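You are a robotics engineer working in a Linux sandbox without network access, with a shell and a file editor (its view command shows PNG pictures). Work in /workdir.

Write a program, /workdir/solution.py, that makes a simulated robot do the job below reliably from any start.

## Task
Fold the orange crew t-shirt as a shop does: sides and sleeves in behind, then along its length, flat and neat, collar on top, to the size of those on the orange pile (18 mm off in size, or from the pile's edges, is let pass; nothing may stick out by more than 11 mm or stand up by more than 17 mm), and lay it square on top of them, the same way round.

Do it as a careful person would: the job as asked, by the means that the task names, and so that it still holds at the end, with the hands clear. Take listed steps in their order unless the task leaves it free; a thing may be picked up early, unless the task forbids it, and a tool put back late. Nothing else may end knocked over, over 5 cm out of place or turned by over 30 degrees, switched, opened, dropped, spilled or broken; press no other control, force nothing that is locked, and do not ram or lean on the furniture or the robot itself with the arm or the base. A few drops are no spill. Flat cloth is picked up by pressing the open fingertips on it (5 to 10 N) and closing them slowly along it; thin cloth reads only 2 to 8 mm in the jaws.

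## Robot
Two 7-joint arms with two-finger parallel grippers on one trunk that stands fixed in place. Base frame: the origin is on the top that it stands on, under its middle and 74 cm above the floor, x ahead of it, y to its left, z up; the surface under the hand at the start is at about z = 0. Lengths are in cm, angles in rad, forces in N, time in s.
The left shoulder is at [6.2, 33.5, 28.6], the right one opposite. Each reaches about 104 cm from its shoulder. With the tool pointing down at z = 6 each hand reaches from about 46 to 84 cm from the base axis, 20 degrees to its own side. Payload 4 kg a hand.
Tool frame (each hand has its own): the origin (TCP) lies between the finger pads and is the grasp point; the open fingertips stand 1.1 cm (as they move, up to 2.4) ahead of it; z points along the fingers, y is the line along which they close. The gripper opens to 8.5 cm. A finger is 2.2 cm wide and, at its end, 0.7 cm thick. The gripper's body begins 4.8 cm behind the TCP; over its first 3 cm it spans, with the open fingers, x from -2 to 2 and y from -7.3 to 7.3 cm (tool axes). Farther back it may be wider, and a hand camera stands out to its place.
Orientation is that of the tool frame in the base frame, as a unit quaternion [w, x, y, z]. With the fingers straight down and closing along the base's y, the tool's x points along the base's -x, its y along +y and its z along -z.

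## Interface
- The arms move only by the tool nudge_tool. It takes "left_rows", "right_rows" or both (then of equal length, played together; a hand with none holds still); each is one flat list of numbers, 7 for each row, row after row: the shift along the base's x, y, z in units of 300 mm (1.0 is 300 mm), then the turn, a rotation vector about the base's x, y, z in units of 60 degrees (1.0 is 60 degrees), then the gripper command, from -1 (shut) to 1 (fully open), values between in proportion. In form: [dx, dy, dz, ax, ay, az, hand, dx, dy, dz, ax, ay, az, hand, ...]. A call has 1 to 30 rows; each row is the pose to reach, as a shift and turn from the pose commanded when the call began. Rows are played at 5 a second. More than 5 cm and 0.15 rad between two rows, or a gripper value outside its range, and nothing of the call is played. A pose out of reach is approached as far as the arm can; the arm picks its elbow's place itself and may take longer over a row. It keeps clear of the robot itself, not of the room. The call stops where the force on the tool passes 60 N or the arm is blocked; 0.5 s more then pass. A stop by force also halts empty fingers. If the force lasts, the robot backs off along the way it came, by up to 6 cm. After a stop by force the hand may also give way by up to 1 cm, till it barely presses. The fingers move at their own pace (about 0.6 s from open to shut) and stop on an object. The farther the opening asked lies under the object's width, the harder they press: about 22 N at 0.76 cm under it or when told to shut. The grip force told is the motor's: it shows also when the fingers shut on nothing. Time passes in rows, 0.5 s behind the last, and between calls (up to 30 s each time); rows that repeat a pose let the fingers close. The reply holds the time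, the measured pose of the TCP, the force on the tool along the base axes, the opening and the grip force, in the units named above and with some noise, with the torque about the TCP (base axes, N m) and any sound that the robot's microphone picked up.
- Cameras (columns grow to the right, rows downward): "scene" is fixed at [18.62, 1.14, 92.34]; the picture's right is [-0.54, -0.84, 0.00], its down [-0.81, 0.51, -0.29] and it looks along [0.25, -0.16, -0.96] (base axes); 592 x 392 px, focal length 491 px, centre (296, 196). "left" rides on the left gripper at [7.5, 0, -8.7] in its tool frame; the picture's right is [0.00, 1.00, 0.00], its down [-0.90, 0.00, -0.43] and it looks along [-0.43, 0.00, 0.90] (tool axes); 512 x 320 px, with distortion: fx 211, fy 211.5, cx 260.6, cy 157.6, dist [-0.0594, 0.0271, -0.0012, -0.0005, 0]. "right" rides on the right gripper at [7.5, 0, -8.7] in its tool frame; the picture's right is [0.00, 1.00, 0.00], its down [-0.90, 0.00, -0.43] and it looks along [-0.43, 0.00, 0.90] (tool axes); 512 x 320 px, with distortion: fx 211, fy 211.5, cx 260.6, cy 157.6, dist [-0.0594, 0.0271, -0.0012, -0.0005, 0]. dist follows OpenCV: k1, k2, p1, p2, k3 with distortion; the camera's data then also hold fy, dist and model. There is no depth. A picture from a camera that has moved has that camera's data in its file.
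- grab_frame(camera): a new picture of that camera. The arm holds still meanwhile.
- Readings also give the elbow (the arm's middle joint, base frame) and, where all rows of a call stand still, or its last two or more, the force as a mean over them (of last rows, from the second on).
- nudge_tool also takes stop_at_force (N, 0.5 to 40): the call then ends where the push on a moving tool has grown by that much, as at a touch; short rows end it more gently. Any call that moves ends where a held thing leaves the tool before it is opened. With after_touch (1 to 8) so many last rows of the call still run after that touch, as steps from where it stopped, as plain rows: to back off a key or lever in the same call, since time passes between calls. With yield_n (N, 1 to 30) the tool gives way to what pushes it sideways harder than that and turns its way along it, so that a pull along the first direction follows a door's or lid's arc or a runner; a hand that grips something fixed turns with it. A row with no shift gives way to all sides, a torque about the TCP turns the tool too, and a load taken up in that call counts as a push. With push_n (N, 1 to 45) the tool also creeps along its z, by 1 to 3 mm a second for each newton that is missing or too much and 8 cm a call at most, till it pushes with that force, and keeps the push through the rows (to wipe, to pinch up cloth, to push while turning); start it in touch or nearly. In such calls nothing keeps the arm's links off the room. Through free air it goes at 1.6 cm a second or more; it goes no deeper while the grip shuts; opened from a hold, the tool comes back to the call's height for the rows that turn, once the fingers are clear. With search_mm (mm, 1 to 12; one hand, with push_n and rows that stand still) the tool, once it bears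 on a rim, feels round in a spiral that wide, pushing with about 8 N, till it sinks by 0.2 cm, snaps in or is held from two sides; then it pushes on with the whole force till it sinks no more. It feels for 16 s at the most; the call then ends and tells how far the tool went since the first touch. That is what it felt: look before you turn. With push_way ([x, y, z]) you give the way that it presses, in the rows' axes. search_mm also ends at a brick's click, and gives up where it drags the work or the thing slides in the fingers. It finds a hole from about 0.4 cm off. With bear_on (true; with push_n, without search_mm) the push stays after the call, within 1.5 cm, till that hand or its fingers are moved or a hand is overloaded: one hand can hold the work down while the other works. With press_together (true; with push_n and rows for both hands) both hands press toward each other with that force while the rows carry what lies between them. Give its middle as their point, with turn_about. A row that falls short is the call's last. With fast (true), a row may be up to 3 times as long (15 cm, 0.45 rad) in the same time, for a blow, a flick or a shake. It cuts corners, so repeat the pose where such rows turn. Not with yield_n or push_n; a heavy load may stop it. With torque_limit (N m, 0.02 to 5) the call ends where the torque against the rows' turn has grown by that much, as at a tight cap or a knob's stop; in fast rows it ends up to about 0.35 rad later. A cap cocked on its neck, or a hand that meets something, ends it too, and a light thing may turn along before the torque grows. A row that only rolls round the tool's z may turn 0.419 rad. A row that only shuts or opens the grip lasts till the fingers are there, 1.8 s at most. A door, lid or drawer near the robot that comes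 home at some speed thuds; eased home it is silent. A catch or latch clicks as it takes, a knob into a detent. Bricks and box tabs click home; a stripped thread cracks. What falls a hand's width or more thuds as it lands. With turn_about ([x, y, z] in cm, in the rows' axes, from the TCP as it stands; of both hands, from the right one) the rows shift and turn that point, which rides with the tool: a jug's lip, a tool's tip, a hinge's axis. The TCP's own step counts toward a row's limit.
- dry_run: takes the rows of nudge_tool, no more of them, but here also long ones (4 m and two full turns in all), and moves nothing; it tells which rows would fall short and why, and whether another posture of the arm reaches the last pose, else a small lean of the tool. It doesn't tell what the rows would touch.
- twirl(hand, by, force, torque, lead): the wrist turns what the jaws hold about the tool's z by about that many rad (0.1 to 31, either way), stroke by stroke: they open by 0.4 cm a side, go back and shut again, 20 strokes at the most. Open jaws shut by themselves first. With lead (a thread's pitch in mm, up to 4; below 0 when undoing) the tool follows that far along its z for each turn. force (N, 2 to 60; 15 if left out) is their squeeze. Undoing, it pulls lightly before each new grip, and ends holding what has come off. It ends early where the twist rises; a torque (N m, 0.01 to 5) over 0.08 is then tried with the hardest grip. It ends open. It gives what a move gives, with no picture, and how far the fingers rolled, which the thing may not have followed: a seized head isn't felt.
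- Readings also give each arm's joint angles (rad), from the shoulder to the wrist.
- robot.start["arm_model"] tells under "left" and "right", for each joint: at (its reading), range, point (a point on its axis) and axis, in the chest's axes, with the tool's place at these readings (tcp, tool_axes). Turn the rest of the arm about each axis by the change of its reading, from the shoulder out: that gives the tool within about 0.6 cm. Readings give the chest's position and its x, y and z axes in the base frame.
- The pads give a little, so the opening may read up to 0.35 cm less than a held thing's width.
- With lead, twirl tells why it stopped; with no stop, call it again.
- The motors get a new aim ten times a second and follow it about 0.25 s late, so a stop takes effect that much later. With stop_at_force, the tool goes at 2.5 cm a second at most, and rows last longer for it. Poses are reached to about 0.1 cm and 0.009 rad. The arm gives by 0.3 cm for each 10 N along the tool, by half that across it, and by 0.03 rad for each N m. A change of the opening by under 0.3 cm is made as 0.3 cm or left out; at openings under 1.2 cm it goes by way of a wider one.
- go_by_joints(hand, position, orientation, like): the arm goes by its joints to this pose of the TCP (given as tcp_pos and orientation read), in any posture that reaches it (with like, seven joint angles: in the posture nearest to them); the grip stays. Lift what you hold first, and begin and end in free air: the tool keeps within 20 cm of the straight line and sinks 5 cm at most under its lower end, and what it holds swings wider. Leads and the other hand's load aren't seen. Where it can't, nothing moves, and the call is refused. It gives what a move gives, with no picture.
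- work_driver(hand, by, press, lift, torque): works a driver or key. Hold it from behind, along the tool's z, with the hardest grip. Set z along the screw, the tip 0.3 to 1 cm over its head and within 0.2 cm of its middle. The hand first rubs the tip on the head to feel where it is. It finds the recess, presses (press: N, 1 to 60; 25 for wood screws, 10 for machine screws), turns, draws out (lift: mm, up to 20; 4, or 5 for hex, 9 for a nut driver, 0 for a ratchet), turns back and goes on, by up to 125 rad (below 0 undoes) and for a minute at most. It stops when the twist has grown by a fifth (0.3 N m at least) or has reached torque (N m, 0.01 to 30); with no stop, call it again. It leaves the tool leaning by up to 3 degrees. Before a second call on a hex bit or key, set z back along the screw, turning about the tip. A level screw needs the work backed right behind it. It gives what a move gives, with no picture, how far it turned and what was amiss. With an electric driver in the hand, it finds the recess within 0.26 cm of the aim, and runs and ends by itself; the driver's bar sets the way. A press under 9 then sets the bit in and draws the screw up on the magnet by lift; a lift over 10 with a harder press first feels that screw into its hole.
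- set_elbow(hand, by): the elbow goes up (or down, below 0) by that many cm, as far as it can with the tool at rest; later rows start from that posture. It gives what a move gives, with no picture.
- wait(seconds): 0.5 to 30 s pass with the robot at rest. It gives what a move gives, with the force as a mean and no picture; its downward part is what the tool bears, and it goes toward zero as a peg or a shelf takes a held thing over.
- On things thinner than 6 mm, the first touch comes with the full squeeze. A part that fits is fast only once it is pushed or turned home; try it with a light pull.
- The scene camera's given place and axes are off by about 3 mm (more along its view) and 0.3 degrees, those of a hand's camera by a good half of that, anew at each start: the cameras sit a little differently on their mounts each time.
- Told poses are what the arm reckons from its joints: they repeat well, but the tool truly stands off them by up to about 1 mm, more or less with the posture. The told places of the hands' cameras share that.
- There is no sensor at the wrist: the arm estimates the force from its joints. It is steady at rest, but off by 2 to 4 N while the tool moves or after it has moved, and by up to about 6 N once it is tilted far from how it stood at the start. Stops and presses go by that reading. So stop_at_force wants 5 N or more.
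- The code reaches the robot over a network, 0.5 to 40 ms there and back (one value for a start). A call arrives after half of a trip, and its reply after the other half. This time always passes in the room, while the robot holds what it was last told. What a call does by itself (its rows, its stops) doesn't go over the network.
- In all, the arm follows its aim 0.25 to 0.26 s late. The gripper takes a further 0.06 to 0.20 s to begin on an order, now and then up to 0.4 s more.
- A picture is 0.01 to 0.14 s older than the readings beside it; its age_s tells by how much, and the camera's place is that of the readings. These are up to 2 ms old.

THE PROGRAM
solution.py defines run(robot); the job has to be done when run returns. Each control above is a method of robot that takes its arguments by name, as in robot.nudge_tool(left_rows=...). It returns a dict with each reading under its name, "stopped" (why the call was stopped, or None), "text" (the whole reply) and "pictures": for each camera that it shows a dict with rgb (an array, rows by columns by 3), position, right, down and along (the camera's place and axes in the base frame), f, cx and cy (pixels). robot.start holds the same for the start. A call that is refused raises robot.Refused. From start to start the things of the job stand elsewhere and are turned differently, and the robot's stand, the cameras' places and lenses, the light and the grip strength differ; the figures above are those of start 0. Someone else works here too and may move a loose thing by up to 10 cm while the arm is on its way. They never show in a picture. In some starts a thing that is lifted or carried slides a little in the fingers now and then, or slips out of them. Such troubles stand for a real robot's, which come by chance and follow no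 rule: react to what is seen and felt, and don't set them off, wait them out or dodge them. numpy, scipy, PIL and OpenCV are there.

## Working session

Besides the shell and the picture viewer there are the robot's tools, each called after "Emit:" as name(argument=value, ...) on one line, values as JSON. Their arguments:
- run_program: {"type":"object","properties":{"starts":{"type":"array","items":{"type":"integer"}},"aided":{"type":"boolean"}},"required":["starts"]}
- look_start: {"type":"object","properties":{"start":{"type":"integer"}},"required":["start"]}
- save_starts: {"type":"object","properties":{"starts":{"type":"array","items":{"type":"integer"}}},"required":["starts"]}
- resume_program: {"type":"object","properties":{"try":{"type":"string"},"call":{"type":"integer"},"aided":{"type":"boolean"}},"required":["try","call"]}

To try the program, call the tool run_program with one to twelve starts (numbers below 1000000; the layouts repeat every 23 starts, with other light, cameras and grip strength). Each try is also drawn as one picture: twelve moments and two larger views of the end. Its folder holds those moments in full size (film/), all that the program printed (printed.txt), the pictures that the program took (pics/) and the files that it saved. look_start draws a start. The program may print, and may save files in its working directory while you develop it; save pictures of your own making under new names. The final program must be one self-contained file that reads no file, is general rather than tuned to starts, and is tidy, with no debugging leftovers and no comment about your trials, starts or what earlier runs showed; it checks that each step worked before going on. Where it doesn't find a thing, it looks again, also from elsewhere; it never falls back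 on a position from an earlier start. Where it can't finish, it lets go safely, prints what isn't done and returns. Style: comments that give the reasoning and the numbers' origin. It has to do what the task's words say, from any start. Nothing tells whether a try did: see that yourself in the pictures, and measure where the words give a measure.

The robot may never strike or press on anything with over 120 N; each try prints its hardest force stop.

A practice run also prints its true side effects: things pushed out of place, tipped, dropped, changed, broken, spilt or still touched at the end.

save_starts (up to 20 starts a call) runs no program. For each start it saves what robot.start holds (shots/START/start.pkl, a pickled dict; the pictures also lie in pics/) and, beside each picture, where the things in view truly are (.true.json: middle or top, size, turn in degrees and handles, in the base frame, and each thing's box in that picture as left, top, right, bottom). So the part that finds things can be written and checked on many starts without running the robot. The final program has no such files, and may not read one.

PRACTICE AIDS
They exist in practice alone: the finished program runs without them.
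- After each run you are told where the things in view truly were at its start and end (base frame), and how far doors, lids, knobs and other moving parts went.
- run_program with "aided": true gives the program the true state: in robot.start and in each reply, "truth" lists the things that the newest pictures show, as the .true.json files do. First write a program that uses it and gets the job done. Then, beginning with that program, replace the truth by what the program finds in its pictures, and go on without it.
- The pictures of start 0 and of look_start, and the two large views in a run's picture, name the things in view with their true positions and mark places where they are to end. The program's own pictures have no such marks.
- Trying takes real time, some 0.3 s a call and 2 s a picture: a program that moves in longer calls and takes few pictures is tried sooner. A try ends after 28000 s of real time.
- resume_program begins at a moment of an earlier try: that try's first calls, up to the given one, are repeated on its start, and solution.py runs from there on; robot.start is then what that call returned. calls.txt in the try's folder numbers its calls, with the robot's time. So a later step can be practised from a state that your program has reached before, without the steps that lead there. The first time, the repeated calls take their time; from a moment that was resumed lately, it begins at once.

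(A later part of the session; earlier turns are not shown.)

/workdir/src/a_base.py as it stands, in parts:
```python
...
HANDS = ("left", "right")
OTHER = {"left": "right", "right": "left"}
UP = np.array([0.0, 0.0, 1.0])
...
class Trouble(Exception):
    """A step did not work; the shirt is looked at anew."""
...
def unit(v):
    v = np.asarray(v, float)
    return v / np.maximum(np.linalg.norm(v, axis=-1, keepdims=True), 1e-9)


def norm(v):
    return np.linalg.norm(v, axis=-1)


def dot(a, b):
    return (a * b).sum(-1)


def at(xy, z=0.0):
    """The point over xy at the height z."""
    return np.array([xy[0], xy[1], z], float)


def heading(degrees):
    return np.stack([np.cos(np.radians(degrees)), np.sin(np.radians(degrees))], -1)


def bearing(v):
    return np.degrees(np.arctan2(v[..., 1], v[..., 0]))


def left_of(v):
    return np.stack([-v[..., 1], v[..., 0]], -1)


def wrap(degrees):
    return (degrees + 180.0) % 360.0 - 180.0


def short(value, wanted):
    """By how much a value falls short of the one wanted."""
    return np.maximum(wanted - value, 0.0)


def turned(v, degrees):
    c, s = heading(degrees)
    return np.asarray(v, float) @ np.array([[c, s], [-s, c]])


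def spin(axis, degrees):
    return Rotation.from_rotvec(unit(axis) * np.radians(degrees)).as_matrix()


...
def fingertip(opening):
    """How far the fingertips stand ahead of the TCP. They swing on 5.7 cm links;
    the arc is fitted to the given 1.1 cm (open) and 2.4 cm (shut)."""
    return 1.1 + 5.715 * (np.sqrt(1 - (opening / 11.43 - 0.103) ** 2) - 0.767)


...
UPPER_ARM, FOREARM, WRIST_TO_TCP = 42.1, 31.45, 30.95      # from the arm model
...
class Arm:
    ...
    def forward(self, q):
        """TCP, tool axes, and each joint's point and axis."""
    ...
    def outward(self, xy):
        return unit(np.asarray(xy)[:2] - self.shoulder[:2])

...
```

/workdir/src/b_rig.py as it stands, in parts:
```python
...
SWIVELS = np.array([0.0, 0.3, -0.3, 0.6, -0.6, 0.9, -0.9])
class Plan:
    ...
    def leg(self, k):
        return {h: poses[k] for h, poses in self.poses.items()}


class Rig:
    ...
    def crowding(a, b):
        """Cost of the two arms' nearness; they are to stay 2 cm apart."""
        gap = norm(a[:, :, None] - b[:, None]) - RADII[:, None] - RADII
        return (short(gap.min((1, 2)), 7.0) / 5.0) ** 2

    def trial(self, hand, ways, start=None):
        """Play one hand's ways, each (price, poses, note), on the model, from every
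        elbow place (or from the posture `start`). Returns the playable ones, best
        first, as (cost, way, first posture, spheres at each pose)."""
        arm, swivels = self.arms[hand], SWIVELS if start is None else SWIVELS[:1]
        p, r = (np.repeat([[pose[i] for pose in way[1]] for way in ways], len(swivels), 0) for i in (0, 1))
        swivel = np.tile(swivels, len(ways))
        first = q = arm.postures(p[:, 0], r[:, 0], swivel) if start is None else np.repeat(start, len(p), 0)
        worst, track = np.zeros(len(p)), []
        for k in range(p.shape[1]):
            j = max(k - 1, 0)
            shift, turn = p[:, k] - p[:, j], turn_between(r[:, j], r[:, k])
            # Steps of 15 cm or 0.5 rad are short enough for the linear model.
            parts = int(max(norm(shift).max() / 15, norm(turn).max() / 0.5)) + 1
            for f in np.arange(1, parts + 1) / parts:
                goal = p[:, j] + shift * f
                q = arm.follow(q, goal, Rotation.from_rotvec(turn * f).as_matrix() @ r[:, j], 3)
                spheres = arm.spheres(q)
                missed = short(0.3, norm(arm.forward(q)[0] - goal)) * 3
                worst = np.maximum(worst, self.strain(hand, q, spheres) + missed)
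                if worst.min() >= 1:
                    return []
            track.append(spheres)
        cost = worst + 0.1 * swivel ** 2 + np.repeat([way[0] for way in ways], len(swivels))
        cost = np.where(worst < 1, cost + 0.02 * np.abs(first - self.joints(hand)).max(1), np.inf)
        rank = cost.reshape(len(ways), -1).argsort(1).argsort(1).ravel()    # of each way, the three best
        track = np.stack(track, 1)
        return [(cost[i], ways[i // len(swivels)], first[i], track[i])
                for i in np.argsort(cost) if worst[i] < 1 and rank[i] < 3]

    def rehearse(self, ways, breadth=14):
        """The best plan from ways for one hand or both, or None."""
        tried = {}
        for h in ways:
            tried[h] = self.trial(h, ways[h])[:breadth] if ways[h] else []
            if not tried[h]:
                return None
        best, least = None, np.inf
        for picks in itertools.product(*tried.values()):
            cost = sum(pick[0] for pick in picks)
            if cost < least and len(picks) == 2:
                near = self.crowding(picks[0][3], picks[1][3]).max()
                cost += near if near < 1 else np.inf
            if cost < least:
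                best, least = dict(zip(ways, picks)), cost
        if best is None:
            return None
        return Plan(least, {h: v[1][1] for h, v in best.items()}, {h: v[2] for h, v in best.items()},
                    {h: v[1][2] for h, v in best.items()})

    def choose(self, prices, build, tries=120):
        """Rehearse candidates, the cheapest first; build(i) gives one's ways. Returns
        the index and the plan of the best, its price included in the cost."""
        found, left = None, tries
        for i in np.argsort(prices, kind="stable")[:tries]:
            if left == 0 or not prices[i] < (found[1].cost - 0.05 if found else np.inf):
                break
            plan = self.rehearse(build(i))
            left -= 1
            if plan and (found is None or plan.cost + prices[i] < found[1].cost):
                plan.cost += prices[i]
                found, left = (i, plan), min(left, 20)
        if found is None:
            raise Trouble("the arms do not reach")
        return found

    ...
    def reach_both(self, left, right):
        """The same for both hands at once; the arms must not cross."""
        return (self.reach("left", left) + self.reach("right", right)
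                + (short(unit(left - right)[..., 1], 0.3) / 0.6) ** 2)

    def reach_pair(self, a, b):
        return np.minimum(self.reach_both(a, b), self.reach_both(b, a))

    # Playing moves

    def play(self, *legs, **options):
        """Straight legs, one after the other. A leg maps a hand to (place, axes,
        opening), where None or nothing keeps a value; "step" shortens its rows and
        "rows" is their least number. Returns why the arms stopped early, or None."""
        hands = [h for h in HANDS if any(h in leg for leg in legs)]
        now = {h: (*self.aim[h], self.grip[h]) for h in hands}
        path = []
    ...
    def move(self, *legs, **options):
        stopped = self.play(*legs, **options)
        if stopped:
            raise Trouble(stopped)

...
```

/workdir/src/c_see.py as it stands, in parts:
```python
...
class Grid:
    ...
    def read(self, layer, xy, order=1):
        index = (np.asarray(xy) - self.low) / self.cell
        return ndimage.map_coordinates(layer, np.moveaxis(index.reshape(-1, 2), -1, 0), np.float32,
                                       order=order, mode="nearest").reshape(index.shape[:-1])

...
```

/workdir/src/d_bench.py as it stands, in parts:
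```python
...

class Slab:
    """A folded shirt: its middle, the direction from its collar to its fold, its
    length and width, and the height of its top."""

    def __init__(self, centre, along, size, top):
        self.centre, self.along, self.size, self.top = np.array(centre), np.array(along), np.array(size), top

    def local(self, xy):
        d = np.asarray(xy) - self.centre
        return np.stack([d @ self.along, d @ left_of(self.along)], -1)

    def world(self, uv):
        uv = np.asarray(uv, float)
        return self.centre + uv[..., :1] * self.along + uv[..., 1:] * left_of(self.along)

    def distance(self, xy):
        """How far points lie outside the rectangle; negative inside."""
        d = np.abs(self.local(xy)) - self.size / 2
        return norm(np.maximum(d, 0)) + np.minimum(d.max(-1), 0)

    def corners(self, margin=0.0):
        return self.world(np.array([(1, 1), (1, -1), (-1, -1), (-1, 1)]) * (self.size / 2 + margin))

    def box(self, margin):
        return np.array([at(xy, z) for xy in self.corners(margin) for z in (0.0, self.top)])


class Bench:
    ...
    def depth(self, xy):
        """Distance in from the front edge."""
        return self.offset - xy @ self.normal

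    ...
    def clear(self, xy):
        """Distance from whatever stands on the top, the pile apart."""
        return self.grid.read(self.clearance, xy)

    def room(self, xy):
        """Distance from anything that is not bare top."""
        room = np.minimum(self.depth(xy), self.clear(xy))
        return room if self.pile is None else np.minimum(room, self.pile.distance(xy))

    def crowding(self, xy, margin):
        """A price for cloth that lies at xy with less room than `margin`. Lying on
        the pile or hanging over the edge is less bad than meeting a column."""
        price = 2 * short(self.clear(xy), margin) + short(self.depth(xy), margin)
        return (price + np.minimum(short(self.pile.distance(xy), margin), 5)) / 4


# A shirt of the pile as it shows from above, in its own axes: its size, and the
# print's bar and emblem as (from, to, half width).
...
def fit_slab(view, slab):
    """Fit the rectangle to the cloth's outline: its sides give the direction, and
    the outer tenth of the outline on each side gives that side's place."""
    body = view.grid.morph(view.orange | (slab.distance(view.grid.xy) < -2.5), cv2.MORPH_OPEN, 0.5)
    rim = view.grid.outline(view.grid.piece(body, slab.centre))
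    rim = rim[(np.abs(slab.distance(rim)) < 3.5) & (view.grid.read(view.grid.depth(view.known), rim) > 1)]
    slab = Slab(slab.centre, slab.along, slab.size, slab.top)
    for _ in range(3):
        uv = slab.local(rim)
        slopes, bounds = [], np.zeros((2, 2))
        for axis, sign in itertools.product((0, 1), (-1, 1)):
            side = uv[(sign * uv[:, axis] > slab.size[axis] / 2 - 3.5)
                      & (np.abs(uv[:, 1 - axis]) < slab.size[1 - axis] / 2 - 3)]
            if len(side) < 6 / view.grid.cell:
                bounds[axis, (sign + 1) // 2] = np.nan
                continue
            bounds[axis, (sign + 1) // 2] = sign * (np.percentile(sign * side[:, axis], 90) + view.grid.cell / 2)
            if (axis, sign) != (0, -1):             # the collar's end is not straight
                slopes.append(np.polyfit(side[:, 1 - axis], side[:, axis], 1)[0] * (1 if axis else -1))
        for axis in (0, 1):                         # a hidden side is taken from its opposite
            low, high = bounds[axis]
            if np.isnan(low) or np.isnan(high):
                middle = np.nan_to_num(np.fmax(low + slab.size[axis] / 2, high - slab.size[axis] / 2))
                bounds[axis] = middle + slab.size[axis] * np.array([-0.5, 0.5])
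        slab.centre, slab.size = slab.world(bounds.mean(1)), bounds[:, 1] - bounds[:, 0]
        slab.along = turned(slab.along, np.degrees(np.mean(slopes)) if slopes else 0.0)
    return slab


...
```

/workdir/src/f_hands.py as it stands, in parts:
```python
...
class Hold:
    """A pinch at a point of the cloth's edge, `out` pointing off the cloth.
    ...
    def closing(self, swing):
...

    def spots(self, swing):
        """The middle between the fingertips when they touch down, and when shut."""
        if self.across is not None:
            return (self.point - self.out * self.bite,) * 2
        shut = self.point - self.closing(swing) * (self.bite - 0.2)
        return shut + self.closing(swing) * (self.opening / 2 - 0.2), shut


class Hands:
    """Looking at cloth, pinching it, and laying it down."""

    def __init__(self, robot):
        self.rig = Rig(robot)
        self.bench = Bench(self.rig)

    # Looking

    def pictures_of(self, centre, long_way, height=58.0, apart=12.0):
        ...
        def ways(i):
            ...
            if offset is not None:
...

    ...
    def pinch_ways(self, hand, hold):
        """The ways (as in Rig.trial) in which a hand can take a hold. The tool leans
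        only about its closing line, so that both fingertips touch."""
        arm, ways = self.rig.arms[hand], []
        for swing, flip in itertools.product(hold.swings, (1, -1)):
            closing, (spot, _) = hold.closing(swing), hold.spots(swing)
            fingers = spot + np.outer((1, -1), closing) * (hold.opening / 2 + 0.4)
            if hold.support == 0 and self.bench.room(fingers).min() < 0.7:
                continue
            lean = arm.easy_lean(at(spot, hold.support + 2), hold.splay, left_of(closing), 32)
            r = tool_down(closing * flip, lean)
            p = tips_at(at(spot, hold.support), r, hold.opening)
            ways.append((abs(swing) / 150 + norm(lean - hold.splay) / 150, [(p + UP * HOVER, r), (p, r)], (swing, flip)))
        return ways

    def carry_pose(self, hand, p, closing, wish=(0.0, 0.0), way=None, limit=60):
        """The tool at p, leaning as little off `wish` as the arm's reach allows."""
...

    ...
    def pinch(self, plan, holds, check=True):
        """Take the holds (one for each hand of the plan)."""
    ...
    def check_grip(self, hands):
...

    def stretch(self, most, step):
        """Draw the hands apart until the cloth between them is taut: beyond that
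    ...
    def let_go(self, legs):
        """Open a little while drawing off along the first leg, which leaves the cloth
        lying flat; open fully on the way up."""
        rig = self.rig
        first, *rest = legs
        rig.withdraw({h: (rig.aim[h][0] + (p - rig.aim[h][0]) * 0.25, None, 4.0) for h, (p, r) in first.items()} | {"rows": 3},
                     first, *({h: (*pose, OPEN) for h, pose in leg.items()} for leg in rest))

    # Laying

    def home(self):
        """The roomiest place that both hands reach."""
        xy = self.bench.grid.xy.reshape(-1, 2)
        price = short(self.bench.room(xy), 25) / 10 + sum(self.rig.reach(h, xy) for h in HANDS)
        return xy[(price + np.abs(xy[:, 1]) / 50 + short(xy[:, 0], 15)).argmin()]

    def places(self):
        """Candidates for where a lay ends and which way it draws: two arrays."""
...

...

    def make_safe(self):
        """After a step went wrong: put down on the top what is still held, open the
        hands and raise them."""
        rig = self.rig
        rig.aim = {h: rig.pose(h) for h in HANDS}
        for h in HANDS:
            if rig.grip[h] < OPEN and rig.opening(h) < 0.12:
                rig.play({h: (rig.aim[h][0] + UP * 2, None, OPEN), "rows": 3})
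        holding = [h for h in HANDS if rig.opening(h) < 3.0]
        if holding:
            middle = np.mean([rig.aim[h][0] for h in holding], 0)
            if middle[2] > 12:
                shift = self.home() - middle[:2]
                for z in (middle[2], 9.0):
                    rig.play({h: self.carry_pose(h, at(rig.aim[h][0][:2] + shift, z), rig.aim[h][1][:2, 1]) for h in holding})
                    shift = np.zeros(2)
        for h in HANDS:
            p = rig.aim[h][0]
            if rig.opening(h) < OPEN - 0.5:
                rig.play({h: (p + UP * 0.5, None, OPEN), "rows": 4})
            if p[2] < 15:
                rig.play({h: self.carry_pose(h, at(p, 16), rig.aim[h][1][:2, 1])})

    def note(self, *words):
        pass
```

```bash
cd /workdir && for r in 013 014 018; do echo "=== $r"; sed -n '/^def body/,/^def run/p' runs/${r}_start60/solution.py | tail -32; done
```

```text
=== 013
def body(g):
    v=variant()
    grips=[(np.array([33.4,14.]),heading(7)),(np.array([38.9,-21.1]),heading(7))]
    def path(y,lift): return [(lift,0),([22,y*.95,38],-7),([13,y*.95,42],-7),([20,y,33],-7),([50,y,7.5],-7,[-15,0]),([55,y,3.2],-7,[-30,0])]
    pl,legs=job(g,grips,[path(20.5,[33,15,14]),path(-20.5,[38,-21,14])],hands=[HANDS],w=4.,bite=2.,follow=0)
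    g.move(*legs[:3]); s=stretch(g,45)-.7; g.picture('scene'); 
    g.move(*[{h:(np.array([p[0],np.sign(p[1])*s/2,p[2]]),r) for h,(p,r) in leg.items()} for leg in legs[3:]]); let_go(g,HANDS,(4,0),3.)
    look(g,[38,0],55,[0,1],'fold1')
    g.robot.wait(seconds=.5)

def run(robot):
=== 014
def body(g):
    v=variant()
    F=34.7
    def path(x,y,pull,lean):
        r=F-x+pull
        return [([x-pull,y,3.2],0),([F-r*.6,y,2.6+r*.6],0),([F,y,2.6+r*.85],0),([F+r*.6,y,3+r*.55],0,[lean/2,0]),([F+r-.7,y,3.0],0,[lean,0])]
    G=[(np.array([21.5,12.8]),heading(180)),(np.array([29.5,-20.4]),heading(180))]
    P=[path(24,12.8,1.5,-25),path(32,-20.4,.3,-25)]
    if v=='a':
        pl,legs=job(g,G,P,w=4.5,bite=2.5); g.move(*legs); let_go(g,HANDS,(4,0),3.)
    else:
        for k in(0,1):
            pl,legs=job(g,G[k:k+1],P[k:k+1],w=4.5,bite=2.5); g.move(*legs); let_go(g,list(pl),(4,0),3.)
            if k==0: look(g,[42,0],50,[0,1],'sleeve')
    look(g,[42,0],50,[0,1],'fold2')
    g.robot.wait(seconds=.5)

def run(robot):
=== 018
def body(g):
    v=variant()
    if v[0]=='e':
        s=1; y0=24.2; y1=-23.; xs0=[55.2,41.6]; xs1=[52.8,39.2]
    else:
        s=-1; y0=-22.2; y1=23.5; xs0=[54,38.5]; xs1=[56,40.5]
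    H=float(v[2:] or 8)
    def path(x0,x1,sp):
        a,b=y0-3*s,y1+3*s; sp=np.array(sp,float)
        P=lambda f,z,l:([x0+(x1-x0)*f,a+(b-a)*f,z],0,sp+[0,l*s])
        return [P(.03,5,0),P(.2,2.4+H*.8,0),P(.5,2.4+H,0),P(.8,2.4+H*.7,0),P(1,4.3,0)]
    if v[1]=='2':
        sp=[[-4,0],[12,0]]
        G=[(np.array([x,y0]),np.array([0,s]),p) for x,p in zip(xs0,sp)]; P=[path(a,b,p) for a,b,p in zip(xs0,xs1,sp)]
    else:
        G=[(np.array([np.mean(xs0),y0]),np.array([0,s]))]; P=[path(np.mean(xs0),np.mean(xs1),[0,0])]
    pl,legs=job(g,G,P,w=5,bite=3); g.move(*legs[:3]); g.picture('scene'); g.move(*legs[3:]); let_go(g,list(pl),(0,-4*s),3.)
    look(g,[47,-11*s],36,None,v)
    g.robot.wait(seconds=.5)

def run(robot):
```

```bash
cd /workdir && ls runs/01[2348]_start60/top_* && python3 - <<'E'
import cv2,numpy as np,glob
fs=sorted(glob.glob('runs/01[23489]_start60/top_*'))
ims=[cv2.resize(cv2.imread(f),(450,450),interpolation=cv2.INTER_AREA) for f in fs]
for im,f in zip(ims,fs): cv2.putText(im,f[5:8]+f.split('top')[-1],(3,14),0,.5,(0,255,255),2)
while len(ims)%4: ims.append(ims[0]*0)
cv2.imwrite('dev/v.png',np.vstack([np.hstack(ims[i:i+4]) for i in range(0,len(ims),4)]))
E
```

```text
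runs/012_start60/top_01_fold1.png
runs/013_start60/top_01_fold1.png
runs/014_start60/top_01_fold2.png
runs/018_start60/top_01_e28.png
```

View /workdir/dev/v.png

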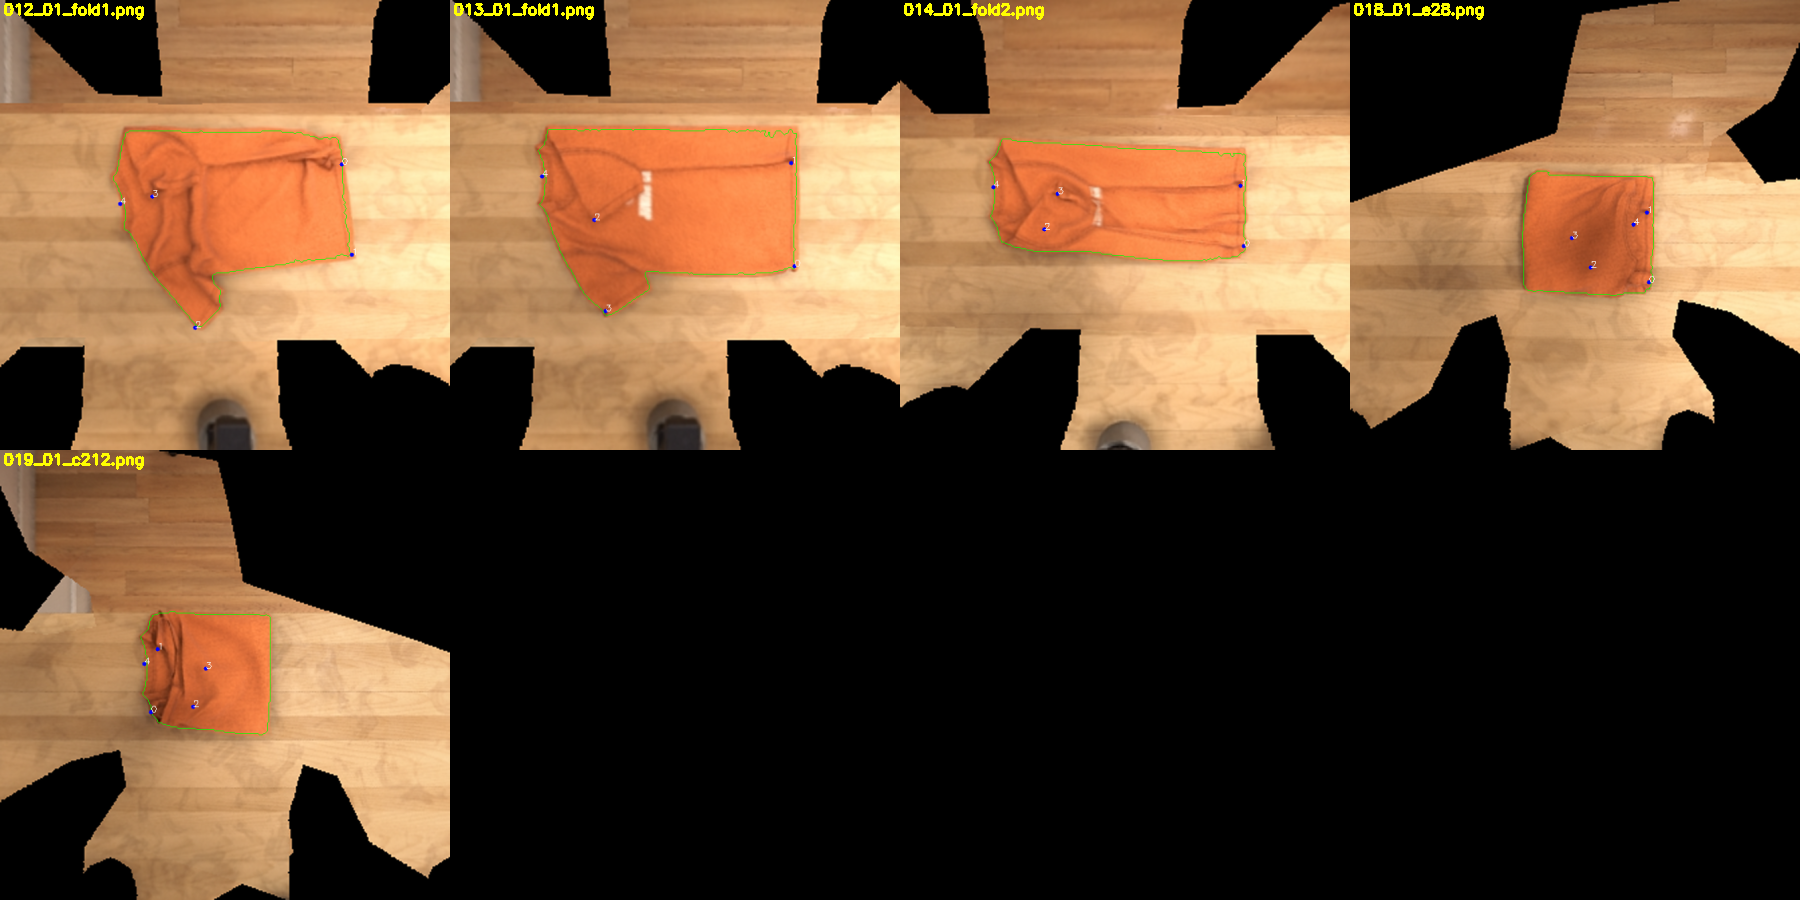

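```bash
cd /workdir && python3 - <<'E'
import re
p='src/a_base.py'; s=open(p).read()
s=s.replace('''def spin(axis, degrees):''','''class Frame:
    """An origin on the top and two directions; as arrays, many frames at once."""

    def __init__(self, origin, first, second):
        self.origin, self.first, self.second = (np.array(v, float) for v in (origin, first, second))

    def __getitem__(self, i):
        return Frame(self.origin[i], self.first[i], self.second[i])

    def way(self, uv):
        """Directions in the frame as directions on the top."""
        uv = np.asarray(uv, float)
        first, second = (v if uv.ndim == 1 else v[..., None, :] for v in (self.first, self.second))
        return uv[..., :1] * first + uv[..., 1:] * second

    def world(self, uv):
        return self.way(uv) + (self.origin if np.ndim(uv) == 1 else self.origin[..., None, :])

    def local(self, xy):
        return np.stack([dot(xy - self.origin, v) for v in (self.first, self.second)], -1)


def spin(axis, degrees):''')
open(p,'w').write(s)

p='src/d_bench.py'; s=open(p).read()
a=s.index('class Slab:'); b=s.index('    def distance(self, xy):')
s=s[:a]+'''class Slab(Frame):
    """A folded shirt: its middle, the direction from its collar to its fold, its
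    length and width, and the height of its top."""

    def __init__(self, centre, along, size, top):
        super().__init__(centre, along, left_of(along))
        self.centre, self.along, self.size, self.top = self.origin, self.first, np.array(size), top

'''+s[b:]
s=s.replace('''    slab = Slab(slab.centre, slab.along, slab.size, slab.top)
    for _ in range(3):''','''    for _ in range(3):''')
s=s.replace('''        slab.centre, slab.size = slab.world(bounds.mean(1)), bounds[:, 1] - bounds[:, 0]
        slab.along = turned(slab.along, np.degrees(np.mean(slopes)) if slopes else 0.0)
''','''        along = turned(slab.along, np.degrees(np.mean(slopes)) if slopes else 0.0)
        slab = Slab(slab.world(bounds.mean(1)), along, bounds[:, 1] - bounds[:, 0], slab.top)
''')
a=s.index('    def crowding(self, xy, margin):'); b=s.index('# A shirt of the pile as it shows')
s=s[:a]+'''    def cramp(self, xy):
        """A price for cloth that lies on points (the last axis but one). Lying partly
        on the pile or hanging over the edge is less bad than meeting a column; with
        a quarter over the edge it may slide to the floor."""
        over = np.clip(-self.depth(xy) / 3, 0, 1).mean(-1)
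        return (short(self.clear(xy), 1.0).max(-1) / 5 + 3 * (self.clear(xy) < 0).mean(-1)
                + over + (over / 0.22) ** 4 + 3 * np.clip(1 - self.pile.distance(xy) / 2, 0, 1).mean(-1))


'''+s[b:]
open(p,'w').write(s)

p='src/b_rig.py'; s=open(p).read()
a=s.index('    def choose(self'); b=s.index('    # Playing moves')
s=s[:a]+'''    def choose(self, prices, build, traits=None, later=None, tries=150):
        """Rehearse candidates, the cheapest first; build(i) gives one's ways, later(i)
        the cost of what follows it. Those whose traits are like a tried one's are
        put back. Returns the index and the plan of the best."""
        found, order = None, np.array(prices, float)
        while tries > 0 and order.min() < (found[1].cost - 0.05 if found else 12.0):
            i = order.argmin()
            order[i], tries = np.inf, tries - 1
            if traits is not None:
                order += 0.15 * (norm(traits - traits[i]) < 1)
            plan = self.rehearse(build(i))
            if plan and (found is None or plan.cost + prices[i] < found[1].cost):
                plan.cost += prices[i] + (later(i) if later else 0.0)
                if found is None or plan.cost < found[1].cost:
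                    found = (i, plan)
                if plan.cost < prices[i] + 3:
                    tries = min(tries, 20)
        if found is None:
            raise Trouble("the arms do not reach")
        return found

    def reach(self, hand, xy, way=None, z=2.0, wish=0.0, limit=36.0):
        """A rough price for a hand at xy, z. Its wrist should be 31 to 69 cm from the
        shoulder; for that the tool may lean along `way` (else as it likes), best by
        `wish` degrees. The other arm's column wants 16 cm."""
        shoulder = self.arms[hand].shoulder
        line = xy - shoulder[:2]
        ahead = norm(line) if way is None else dot(line, way)
        lean = np.linspace(-limit, limit, 13)
        back, up = WRIST_TO_TCP * heading(lean).T[::-1]
        d = np.sqrt(dot(line, line)[..., None] - 2 * ahead[..., None] * back + back ** 2 + (z + up - shoulder[2]) ** 2)
        price = (short(d, 31) / 4) ** 2 + (short(69, d) / 3.5) ** 2 + ((lean - wish) / 70) ** 2
        return (price.min(-1) + (short(norm(line), 17) / 6) ** 2
                + (short(norm(xy - self.arms[OTHER[hand]].shoulder[:2]), 18) / 4) ** 2)

    def tangle(self, places):
        """A rough price for both hands at once: seen from above, the arms should stay
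        20 cm apart and not cross."""
        gaps, crossed = [], True
        for hand, side in zip(HANDS, (1, -1)):
            own, other = (places[h] - self.arms[hand].shoulder[:2] for h in (hand, OTHER[hand]))
            gaps.append(norm(other - own * np.clip(dot(other, own) / dot(own, own), 0, 1)[..., None]))
            crossed = crossed & (side * dot(other, left_of(own)) > 0)
        return (short(np.minimum(*gaps) * np.where(crossed, -1, 1), 20) / 13) ** 2

'''+s[b:]
open(p,'w').write(s)

p='src/f_hands.py'; s=open(p).read()
a=s.index('    # Laying\n'); b=s.index('    def make_safe(self):')
s=s[:a]+'''    # Choosing places

    def home(self):
        """The roomiest place that both hands reach."""
        xy = self.bench.grid.xy[60:110, 60:140].reshape(-1, 2)
        price = short(self.bench.room(xy), 25) / 10 + sum(self.rig.reach(h, xy) for h in HANDS)
        return xy[(price + np.abs(xy[:, 1]) / 50).argmin()]

    def frames(self, hands, overhang=0.0):
        """Frames of both handednesses all over the top in front of the robot."""
        xy = self.bench.grid.xy[::3, ::3].reshape(-1, 2)
        reach = np.sort([self.rig.reach(h, xy) for h in HANDS], 0)[hands - 1]
        xy = xy[(xy[:, 0] > 0) & (reach < 3) & (self.bench.depth(xy) > -overhang) & (self.bench.clear(xy) > 0)
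                & (self.bench.pile.distance(xy) > 0)]
        first = np.tile(heading(bearing(self.bench.along) + np.arange(0, 360, 10)), (len(xy), 1))
        origin = np.repeat(xy, 36, 0)
        return Frame(np.r_[origin, origin], np.r_[first, first], np.r_[left_of(first), -left_of(first)])

    def pinch_price(self, frames, *holds):
        """A rough price for taking holds (one or two) that are given in frames."""
        rig, prices, spots = self.rig, [], [frames.world(hold.spots(0)[1]) for hold in holds]
        for hands in itertools.permutations(HANDS, len(holds)):
            price = rig.tangle(dict(zip(hands, spots))) if len(holds) == 2 else 0.0
            for h, hold, spot in zip(hands, holds, spots):
                price = price + np.min([rig.reach(h, spot, frames.way(left_of(hold.closing(swing)))) + abs(swing) / 150
                                        for swing in hold.swings], 0)
            prices.append(price)
        # Cloth seldom lies just as planned, so 3 cm of room are asked round the fingers.
        return np.min(prices, 0) + sum((short(self.bench.room(frames.world(hold.fingers(0))).min(-1), 3.0) / 2.5) ** 2
                                       for hold in holds)

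    # Laying

    def lay_prices(self, frames, hands, span, hang, drag):
        """A rough price for the lay that ends in each frame, and how long its draw is:
        shorter where the cloth can be drawn in over the top's edge."""
        rig, bench, way = self.rig, self.bench, -frames.second
        offsets = np.array([span / 2, -span / 2][:len(hands)])
        low = frames.world(np.c_[offsets, 0 * offsets])
        to_edge = (bench.depth(low).max(1) + 5) / np.maximum(frames.second @ bench.normal, 0.01)
        draw = np.clip(to_edge, hang / 2, drag)
        high = low - (way * draw[:, None])[:, None]
        price = (short(np.minimum(bench.clear(low), bench.pile.distance(low)), 4.0).max(1) / 2) ** 2
        for k, h in enumerate(hands):
            price += rig.reach(h, low[:, k], way if span else None, 3.0, -30.0 if span else 0.0)
            price += rig.reach(h, high[:, k], None, hang, limit=72.0) + rig.reach(h, (low[:, k] + high[:, k]) / 2, None, hang / 2) / 2
        if span:
            price += sum(rig.tangle({h: xy[:, k] for k, h in enumerate(hands)}) for xy in (low, high))
        # The columns must be clear of the strip that the cloth is drawn over; the mast's
        # foot, the pile and the like had better be.
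        for column in bench.columns:
            a, b = frames.local(column).T
            price += short(np.maximum(np.abs(a) - max(span / 2, 4), np.maximum(b - draw, -b)), 11.0) / 3
        swept = np.concatenate([high[:, :1] + (high[:, -1:] - high[:, :1]) * np.linspace(0, 1, 8)[:, None] + (way * b)[:, None]
                                for b in (0, 6, 12)], 1)
        price += short(bench.clear(swept), 1.0).max(1) / 15 + (bench.pile.distance(swept) < 0).mean(1)
        if not span:        # a lone hand leaves a heavy end, which must not hang over the edge
            price += short(bench.depth(high[:, 0]), 2.0) / 5
        return price, draw

    def lay(self, holds, frames, prices, span, hang, drags, later=None, step=1.0):
        """Lift the shirt by one hold or two, `span` apart when taut, until it hangs
        free by its length `hang`; then draw it down onto the top so that it trails
        out flat behind the hands. `drags` are (length of that draw, its price).

        It ends in one of the frames, which have their prices: the origin between the
        hands, the first axis toward the first hold, the second along the trailing
        cloth. Returns that frame."""
        rig, bench = self.rig, self.bench
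        best = np.argsort(prices)[:12000]
        frames, prices = frames[best], prices[best]
        start = np.array([hold.point for hold in holds])
        middle, offsets = start.mean(0), np.array([span / 2, -span / 2][:len(holds)])
        turn = wrap(bearing(frames.first) - bearing(start[0] - start[-1])) if span else np.zeros(len(best))
        options, totals, traits = [], [], []
        for hands in itertools.permutations(HANDS, len(holds)):
            pinches = {h: self.pinch_ways(h, hold) for h, hold in zip(hands, holds)}
            pinches = {h: list({way[2]: way for _, way, _, _ in rig.trial(h, ways)}.values()) for h, ways in pinches.items()}
            plan = rig.rehearse(pinches)
            for drag, extra in drags if plan else ():
                price, draw = self.lay_prices(frames, hands, span, hang, drag)
                # On the way there the cloth hangs under the hands, and must pass the columns.
                there = frames.origin + frames.second * draw[:, None]
                for f in (0.25, 0.5, 0.75):
                    line = heading(bearing(start[0] - start[-1]) + f * turn)[:, None] * np.linspace(-0.5, 0.5, 5)[:, None] * span
                    passing = (middle + (there - middle) * f)[:, None] + line
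                    price += short(norm(passing[:, :, None] - bench.columns).min((1, 2)), 12.0) / 8
                options.append((hands, pinches, draw))
                totals.append(prices + price + extra + plan.cost / 2 + (turn / 120) ** 4)
                traits.append(np.c_[frames.origin / 7, frames.first * 3, frames.second, np.full(len(best), HANDS.index(hands[0]))])
        if not options:
            raise Trouble("the arms do not reach the holds")

        def build(index):
            (hands, pinches, draw), i = options[index // len(best)], index % len(best)
            frame, way, built = frames[i], -frames.second[i], {}
            for h, hold, a in zip(hands, holds, offsets):
                arm, built[h] = rig.arms[h], []
                # Until it is stretched the cloth is given 4 cm of slack, or what it had.
                near = np.sign(a) * min(abs(a) - 2, norm(hold.point - middle) - hold.bite / 2)
                high, midway, low, off = frame.world([(near, draw[i]), (a, 0.36 * draw[i]), (a, 0), (a, -4)])
                between = (middle + frame.world((0, draw[i]))) / 2 + turned(unit(hold.point - middle), turn[i] / 2) * abs(near)
                turns_at = [0, turn[i] / 2] + [turn[i]] * 5 if span else [
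                    wrap(bearing(arm.outward(xy)) - bearing(arm.outward(hold.point)))
                    for xy in (hold.point, between, high, midway, low, low, low)]
                # The fingers trail at the end, so that what they hold lies down forward.
                back = -way * (30 if span else 0)
                stops = [(at(between, 0.75 * hang), (0, 0)), (at(high, hang + 4), (0, 0)), (at(midway, 0.45 * hang + 2), back / 2),
                         (at(low, 3.3), back), (at(off, 4.8), back), (at(off, 14), back / 2)]
                for price, poses, (swing, flip) in pinches[h]:
                    carried = [self.carry_pose(h, p, turned(hold.closing(swing) * flip, t), wish, way if span else None)
                               for (p, wish), t in zip(stops, turns_at[1:])]
                    built[h].append((price, poses + [(poses[1][0] + UP * 8, poses[1][1])] + carried, (swing, flip)))
            return built

        index, plan = rig.choose(np.concatenate(totals), build, np.concatenate(traits),
                                 later and (lambda index: later(frames[index % len(best)])))
        hands, frame = options[index // len(best)][0], frames[index % len(best)]
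        self.note("lay", hands, frame.origin, round(bearing(-frame.second)), options[index // len(best)][2][index % len(best)], round(plan.cost, 2), np.concatenate(totals)[index], prices[index % len(best)], plan)
        self.pinch(plan, dict(zip(hands, holds)))
        rig.move(plan.leg(2), plan.leg(3), plan.leg(4))
        self.check_grip(hands)
        wider = at(frame.first) * (self.stretch(span + 5, step) - 0.7 - span) / 2 if span else 0.0
        legs = [{h: (plan.poses[h][k][0] + wider * sign, plan.poses[h][k][1]) for h, sign in zip(hands, (1, -1))}
                for k in range(5, 9)]
        rig.move(*legs[:2])
        self.check_grip(hands)
        self.let_go(legs[2:])
        return frame

    # Folding over

    def plan_flip(self, holds, targets, apex, landing, trail):
        """The plan and the hands for turning held edges over so that they come to lie
        at the targets, on cloth `landing` high. The fingertips go in an arc lower than
        a half circle, `apex` high at most, lest the rest is dragged along."""
        def build(i):
            built = {}
            for h, hold, target in zip(orders[i], holds, targets):
                built[h], way = [], unit(target - hold.point)
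                for price, poses, (swing, flip) in self.pinch_ways(h, hold):
                    begin, end = hold.point + way * hold.bite, target - way * hold.bite
                    top = min(0.42 * norm(end - begin), apex)
                    stops = [(begin + (end - begin) * f, z, lean) for f, z, lean in (
                        (0.0, 1.0 + landing / 2, 0), (0.2, 0.75 * top, 0), (0.5, top, 0), (0.8, 0.68 * top + 0.4, 0.5), (1.0, landing, 1))]
                    stops += [(end + way * 4, landing + 1.5, 1), (end + way * 4, landing + 10, 0.5)]
                    carried = []
                    for xy, z, lean in stops:
                        r = self.carry_pose(h, at(xy, z + 2), hold.closing(swing) * flip, hold.splay - way * trail * lean, left_of(way), 30)[1]
                        carried.append((at(xy, z) - r[:, 2] * fingertip(0.0), r))
                    built[h].append((price + norm(carried[4][1][:2, 2] + way * np.radians(trail)) / 3, poses + carried, (swing, flip)))
            return built

        orders = list(itertools.permutations(HANDS, len(holds)))
        i, plan = self.rig.choose([0.0, 0.0], build)
        return plan, orders[i]

    def flip(self, holds, *how):
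        plan, hands = self.plan_flip(holds, *how)
        self.note("flip", hands, round(plan.cost, 2), plan)
        self.pinch(plan, dict(zip(hands, holds)))
        self.rig.move(*(plan.leg(k) for k in range(2, 7)))
        self.check_grip(hands)
        self.let_go([plan.leg(7), plan.leg(8)])

'''+s[b:]
s=s.replace('''        return shut + self.closing(swing) * (self.opening / 2 - 0.2), shut
''','''        return shut + self.closing(swing) * (self.opening / 2 - 0.2), shut

    def fingers(self, swing):
        """Where the two fingertips touch down."""
        return self.spots(swing)[0] + np.outer((1, -1), self.closing(swing)) * (self.opening / 2 + 0.4)

    def placed(self, frame):
        """This hold, given in a frame, as it is on the top."""
        return Hold(frame.world(self.point), frame.way(self.out), self.bite, self.opening,
                    None if self.across is None else frame.way(self.across),
                    [swing * dot(left_of(frame.first), frame.second) for swing in self.swings], frame.way(self.splay), self.support)
''')
s=s.replace('''            fingers = spot + np.outer((1, -1), closing) * (hold.opening / 2 + 0.4)
            if hold.support == 0 and self.bench.room(fingers).min() < 0.7:''','''            if hold.support == 0 and self.bench.room(hold.fingers(swing)).min() < 0.7:''')
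open(p,'w').write(s)
p='src/b_rig.py'; s=open(p).read()
s=s.replace('''        arm, swivels = self.arms[hand], SWIVELS if''','''        if not ways:
            return []
        arm, swivels = self.arms[hand], SWIVELS if''').replace('''[:breadth] if ways[h] else []''','''[:breadth]''')
open(p,'w').write(s)
E
grep -n "reach_pair\|reach_both\|crowding(" src/*.py
```

```text
src/b_rig.py:73:    def crowding(a, b):
src/b_rig.py:121:                near = self.crowding(picks[0][3], picks[1][3]).max()
src/b_rig.py:247:        return (self.strain(hand, q, spheres) + self.crowding(spheres, other) + low).max()
src/b_rig.py:291:        cost = [self.crowding(swept, s[None]).max() for s in spheres]
src/g_job.py:93:        price = 4 * self.bench.crowding(xy, margin).mean(1) + (norm(xy.mean(1) - self.home()) / 35) ** 2
src/g_job.py:96:            price += (self.bench.crowding(xy, 7.0).sum(1) + self.rig.reach_pair(xy[:, 0], xy[:, 1])) / len(holds)
```

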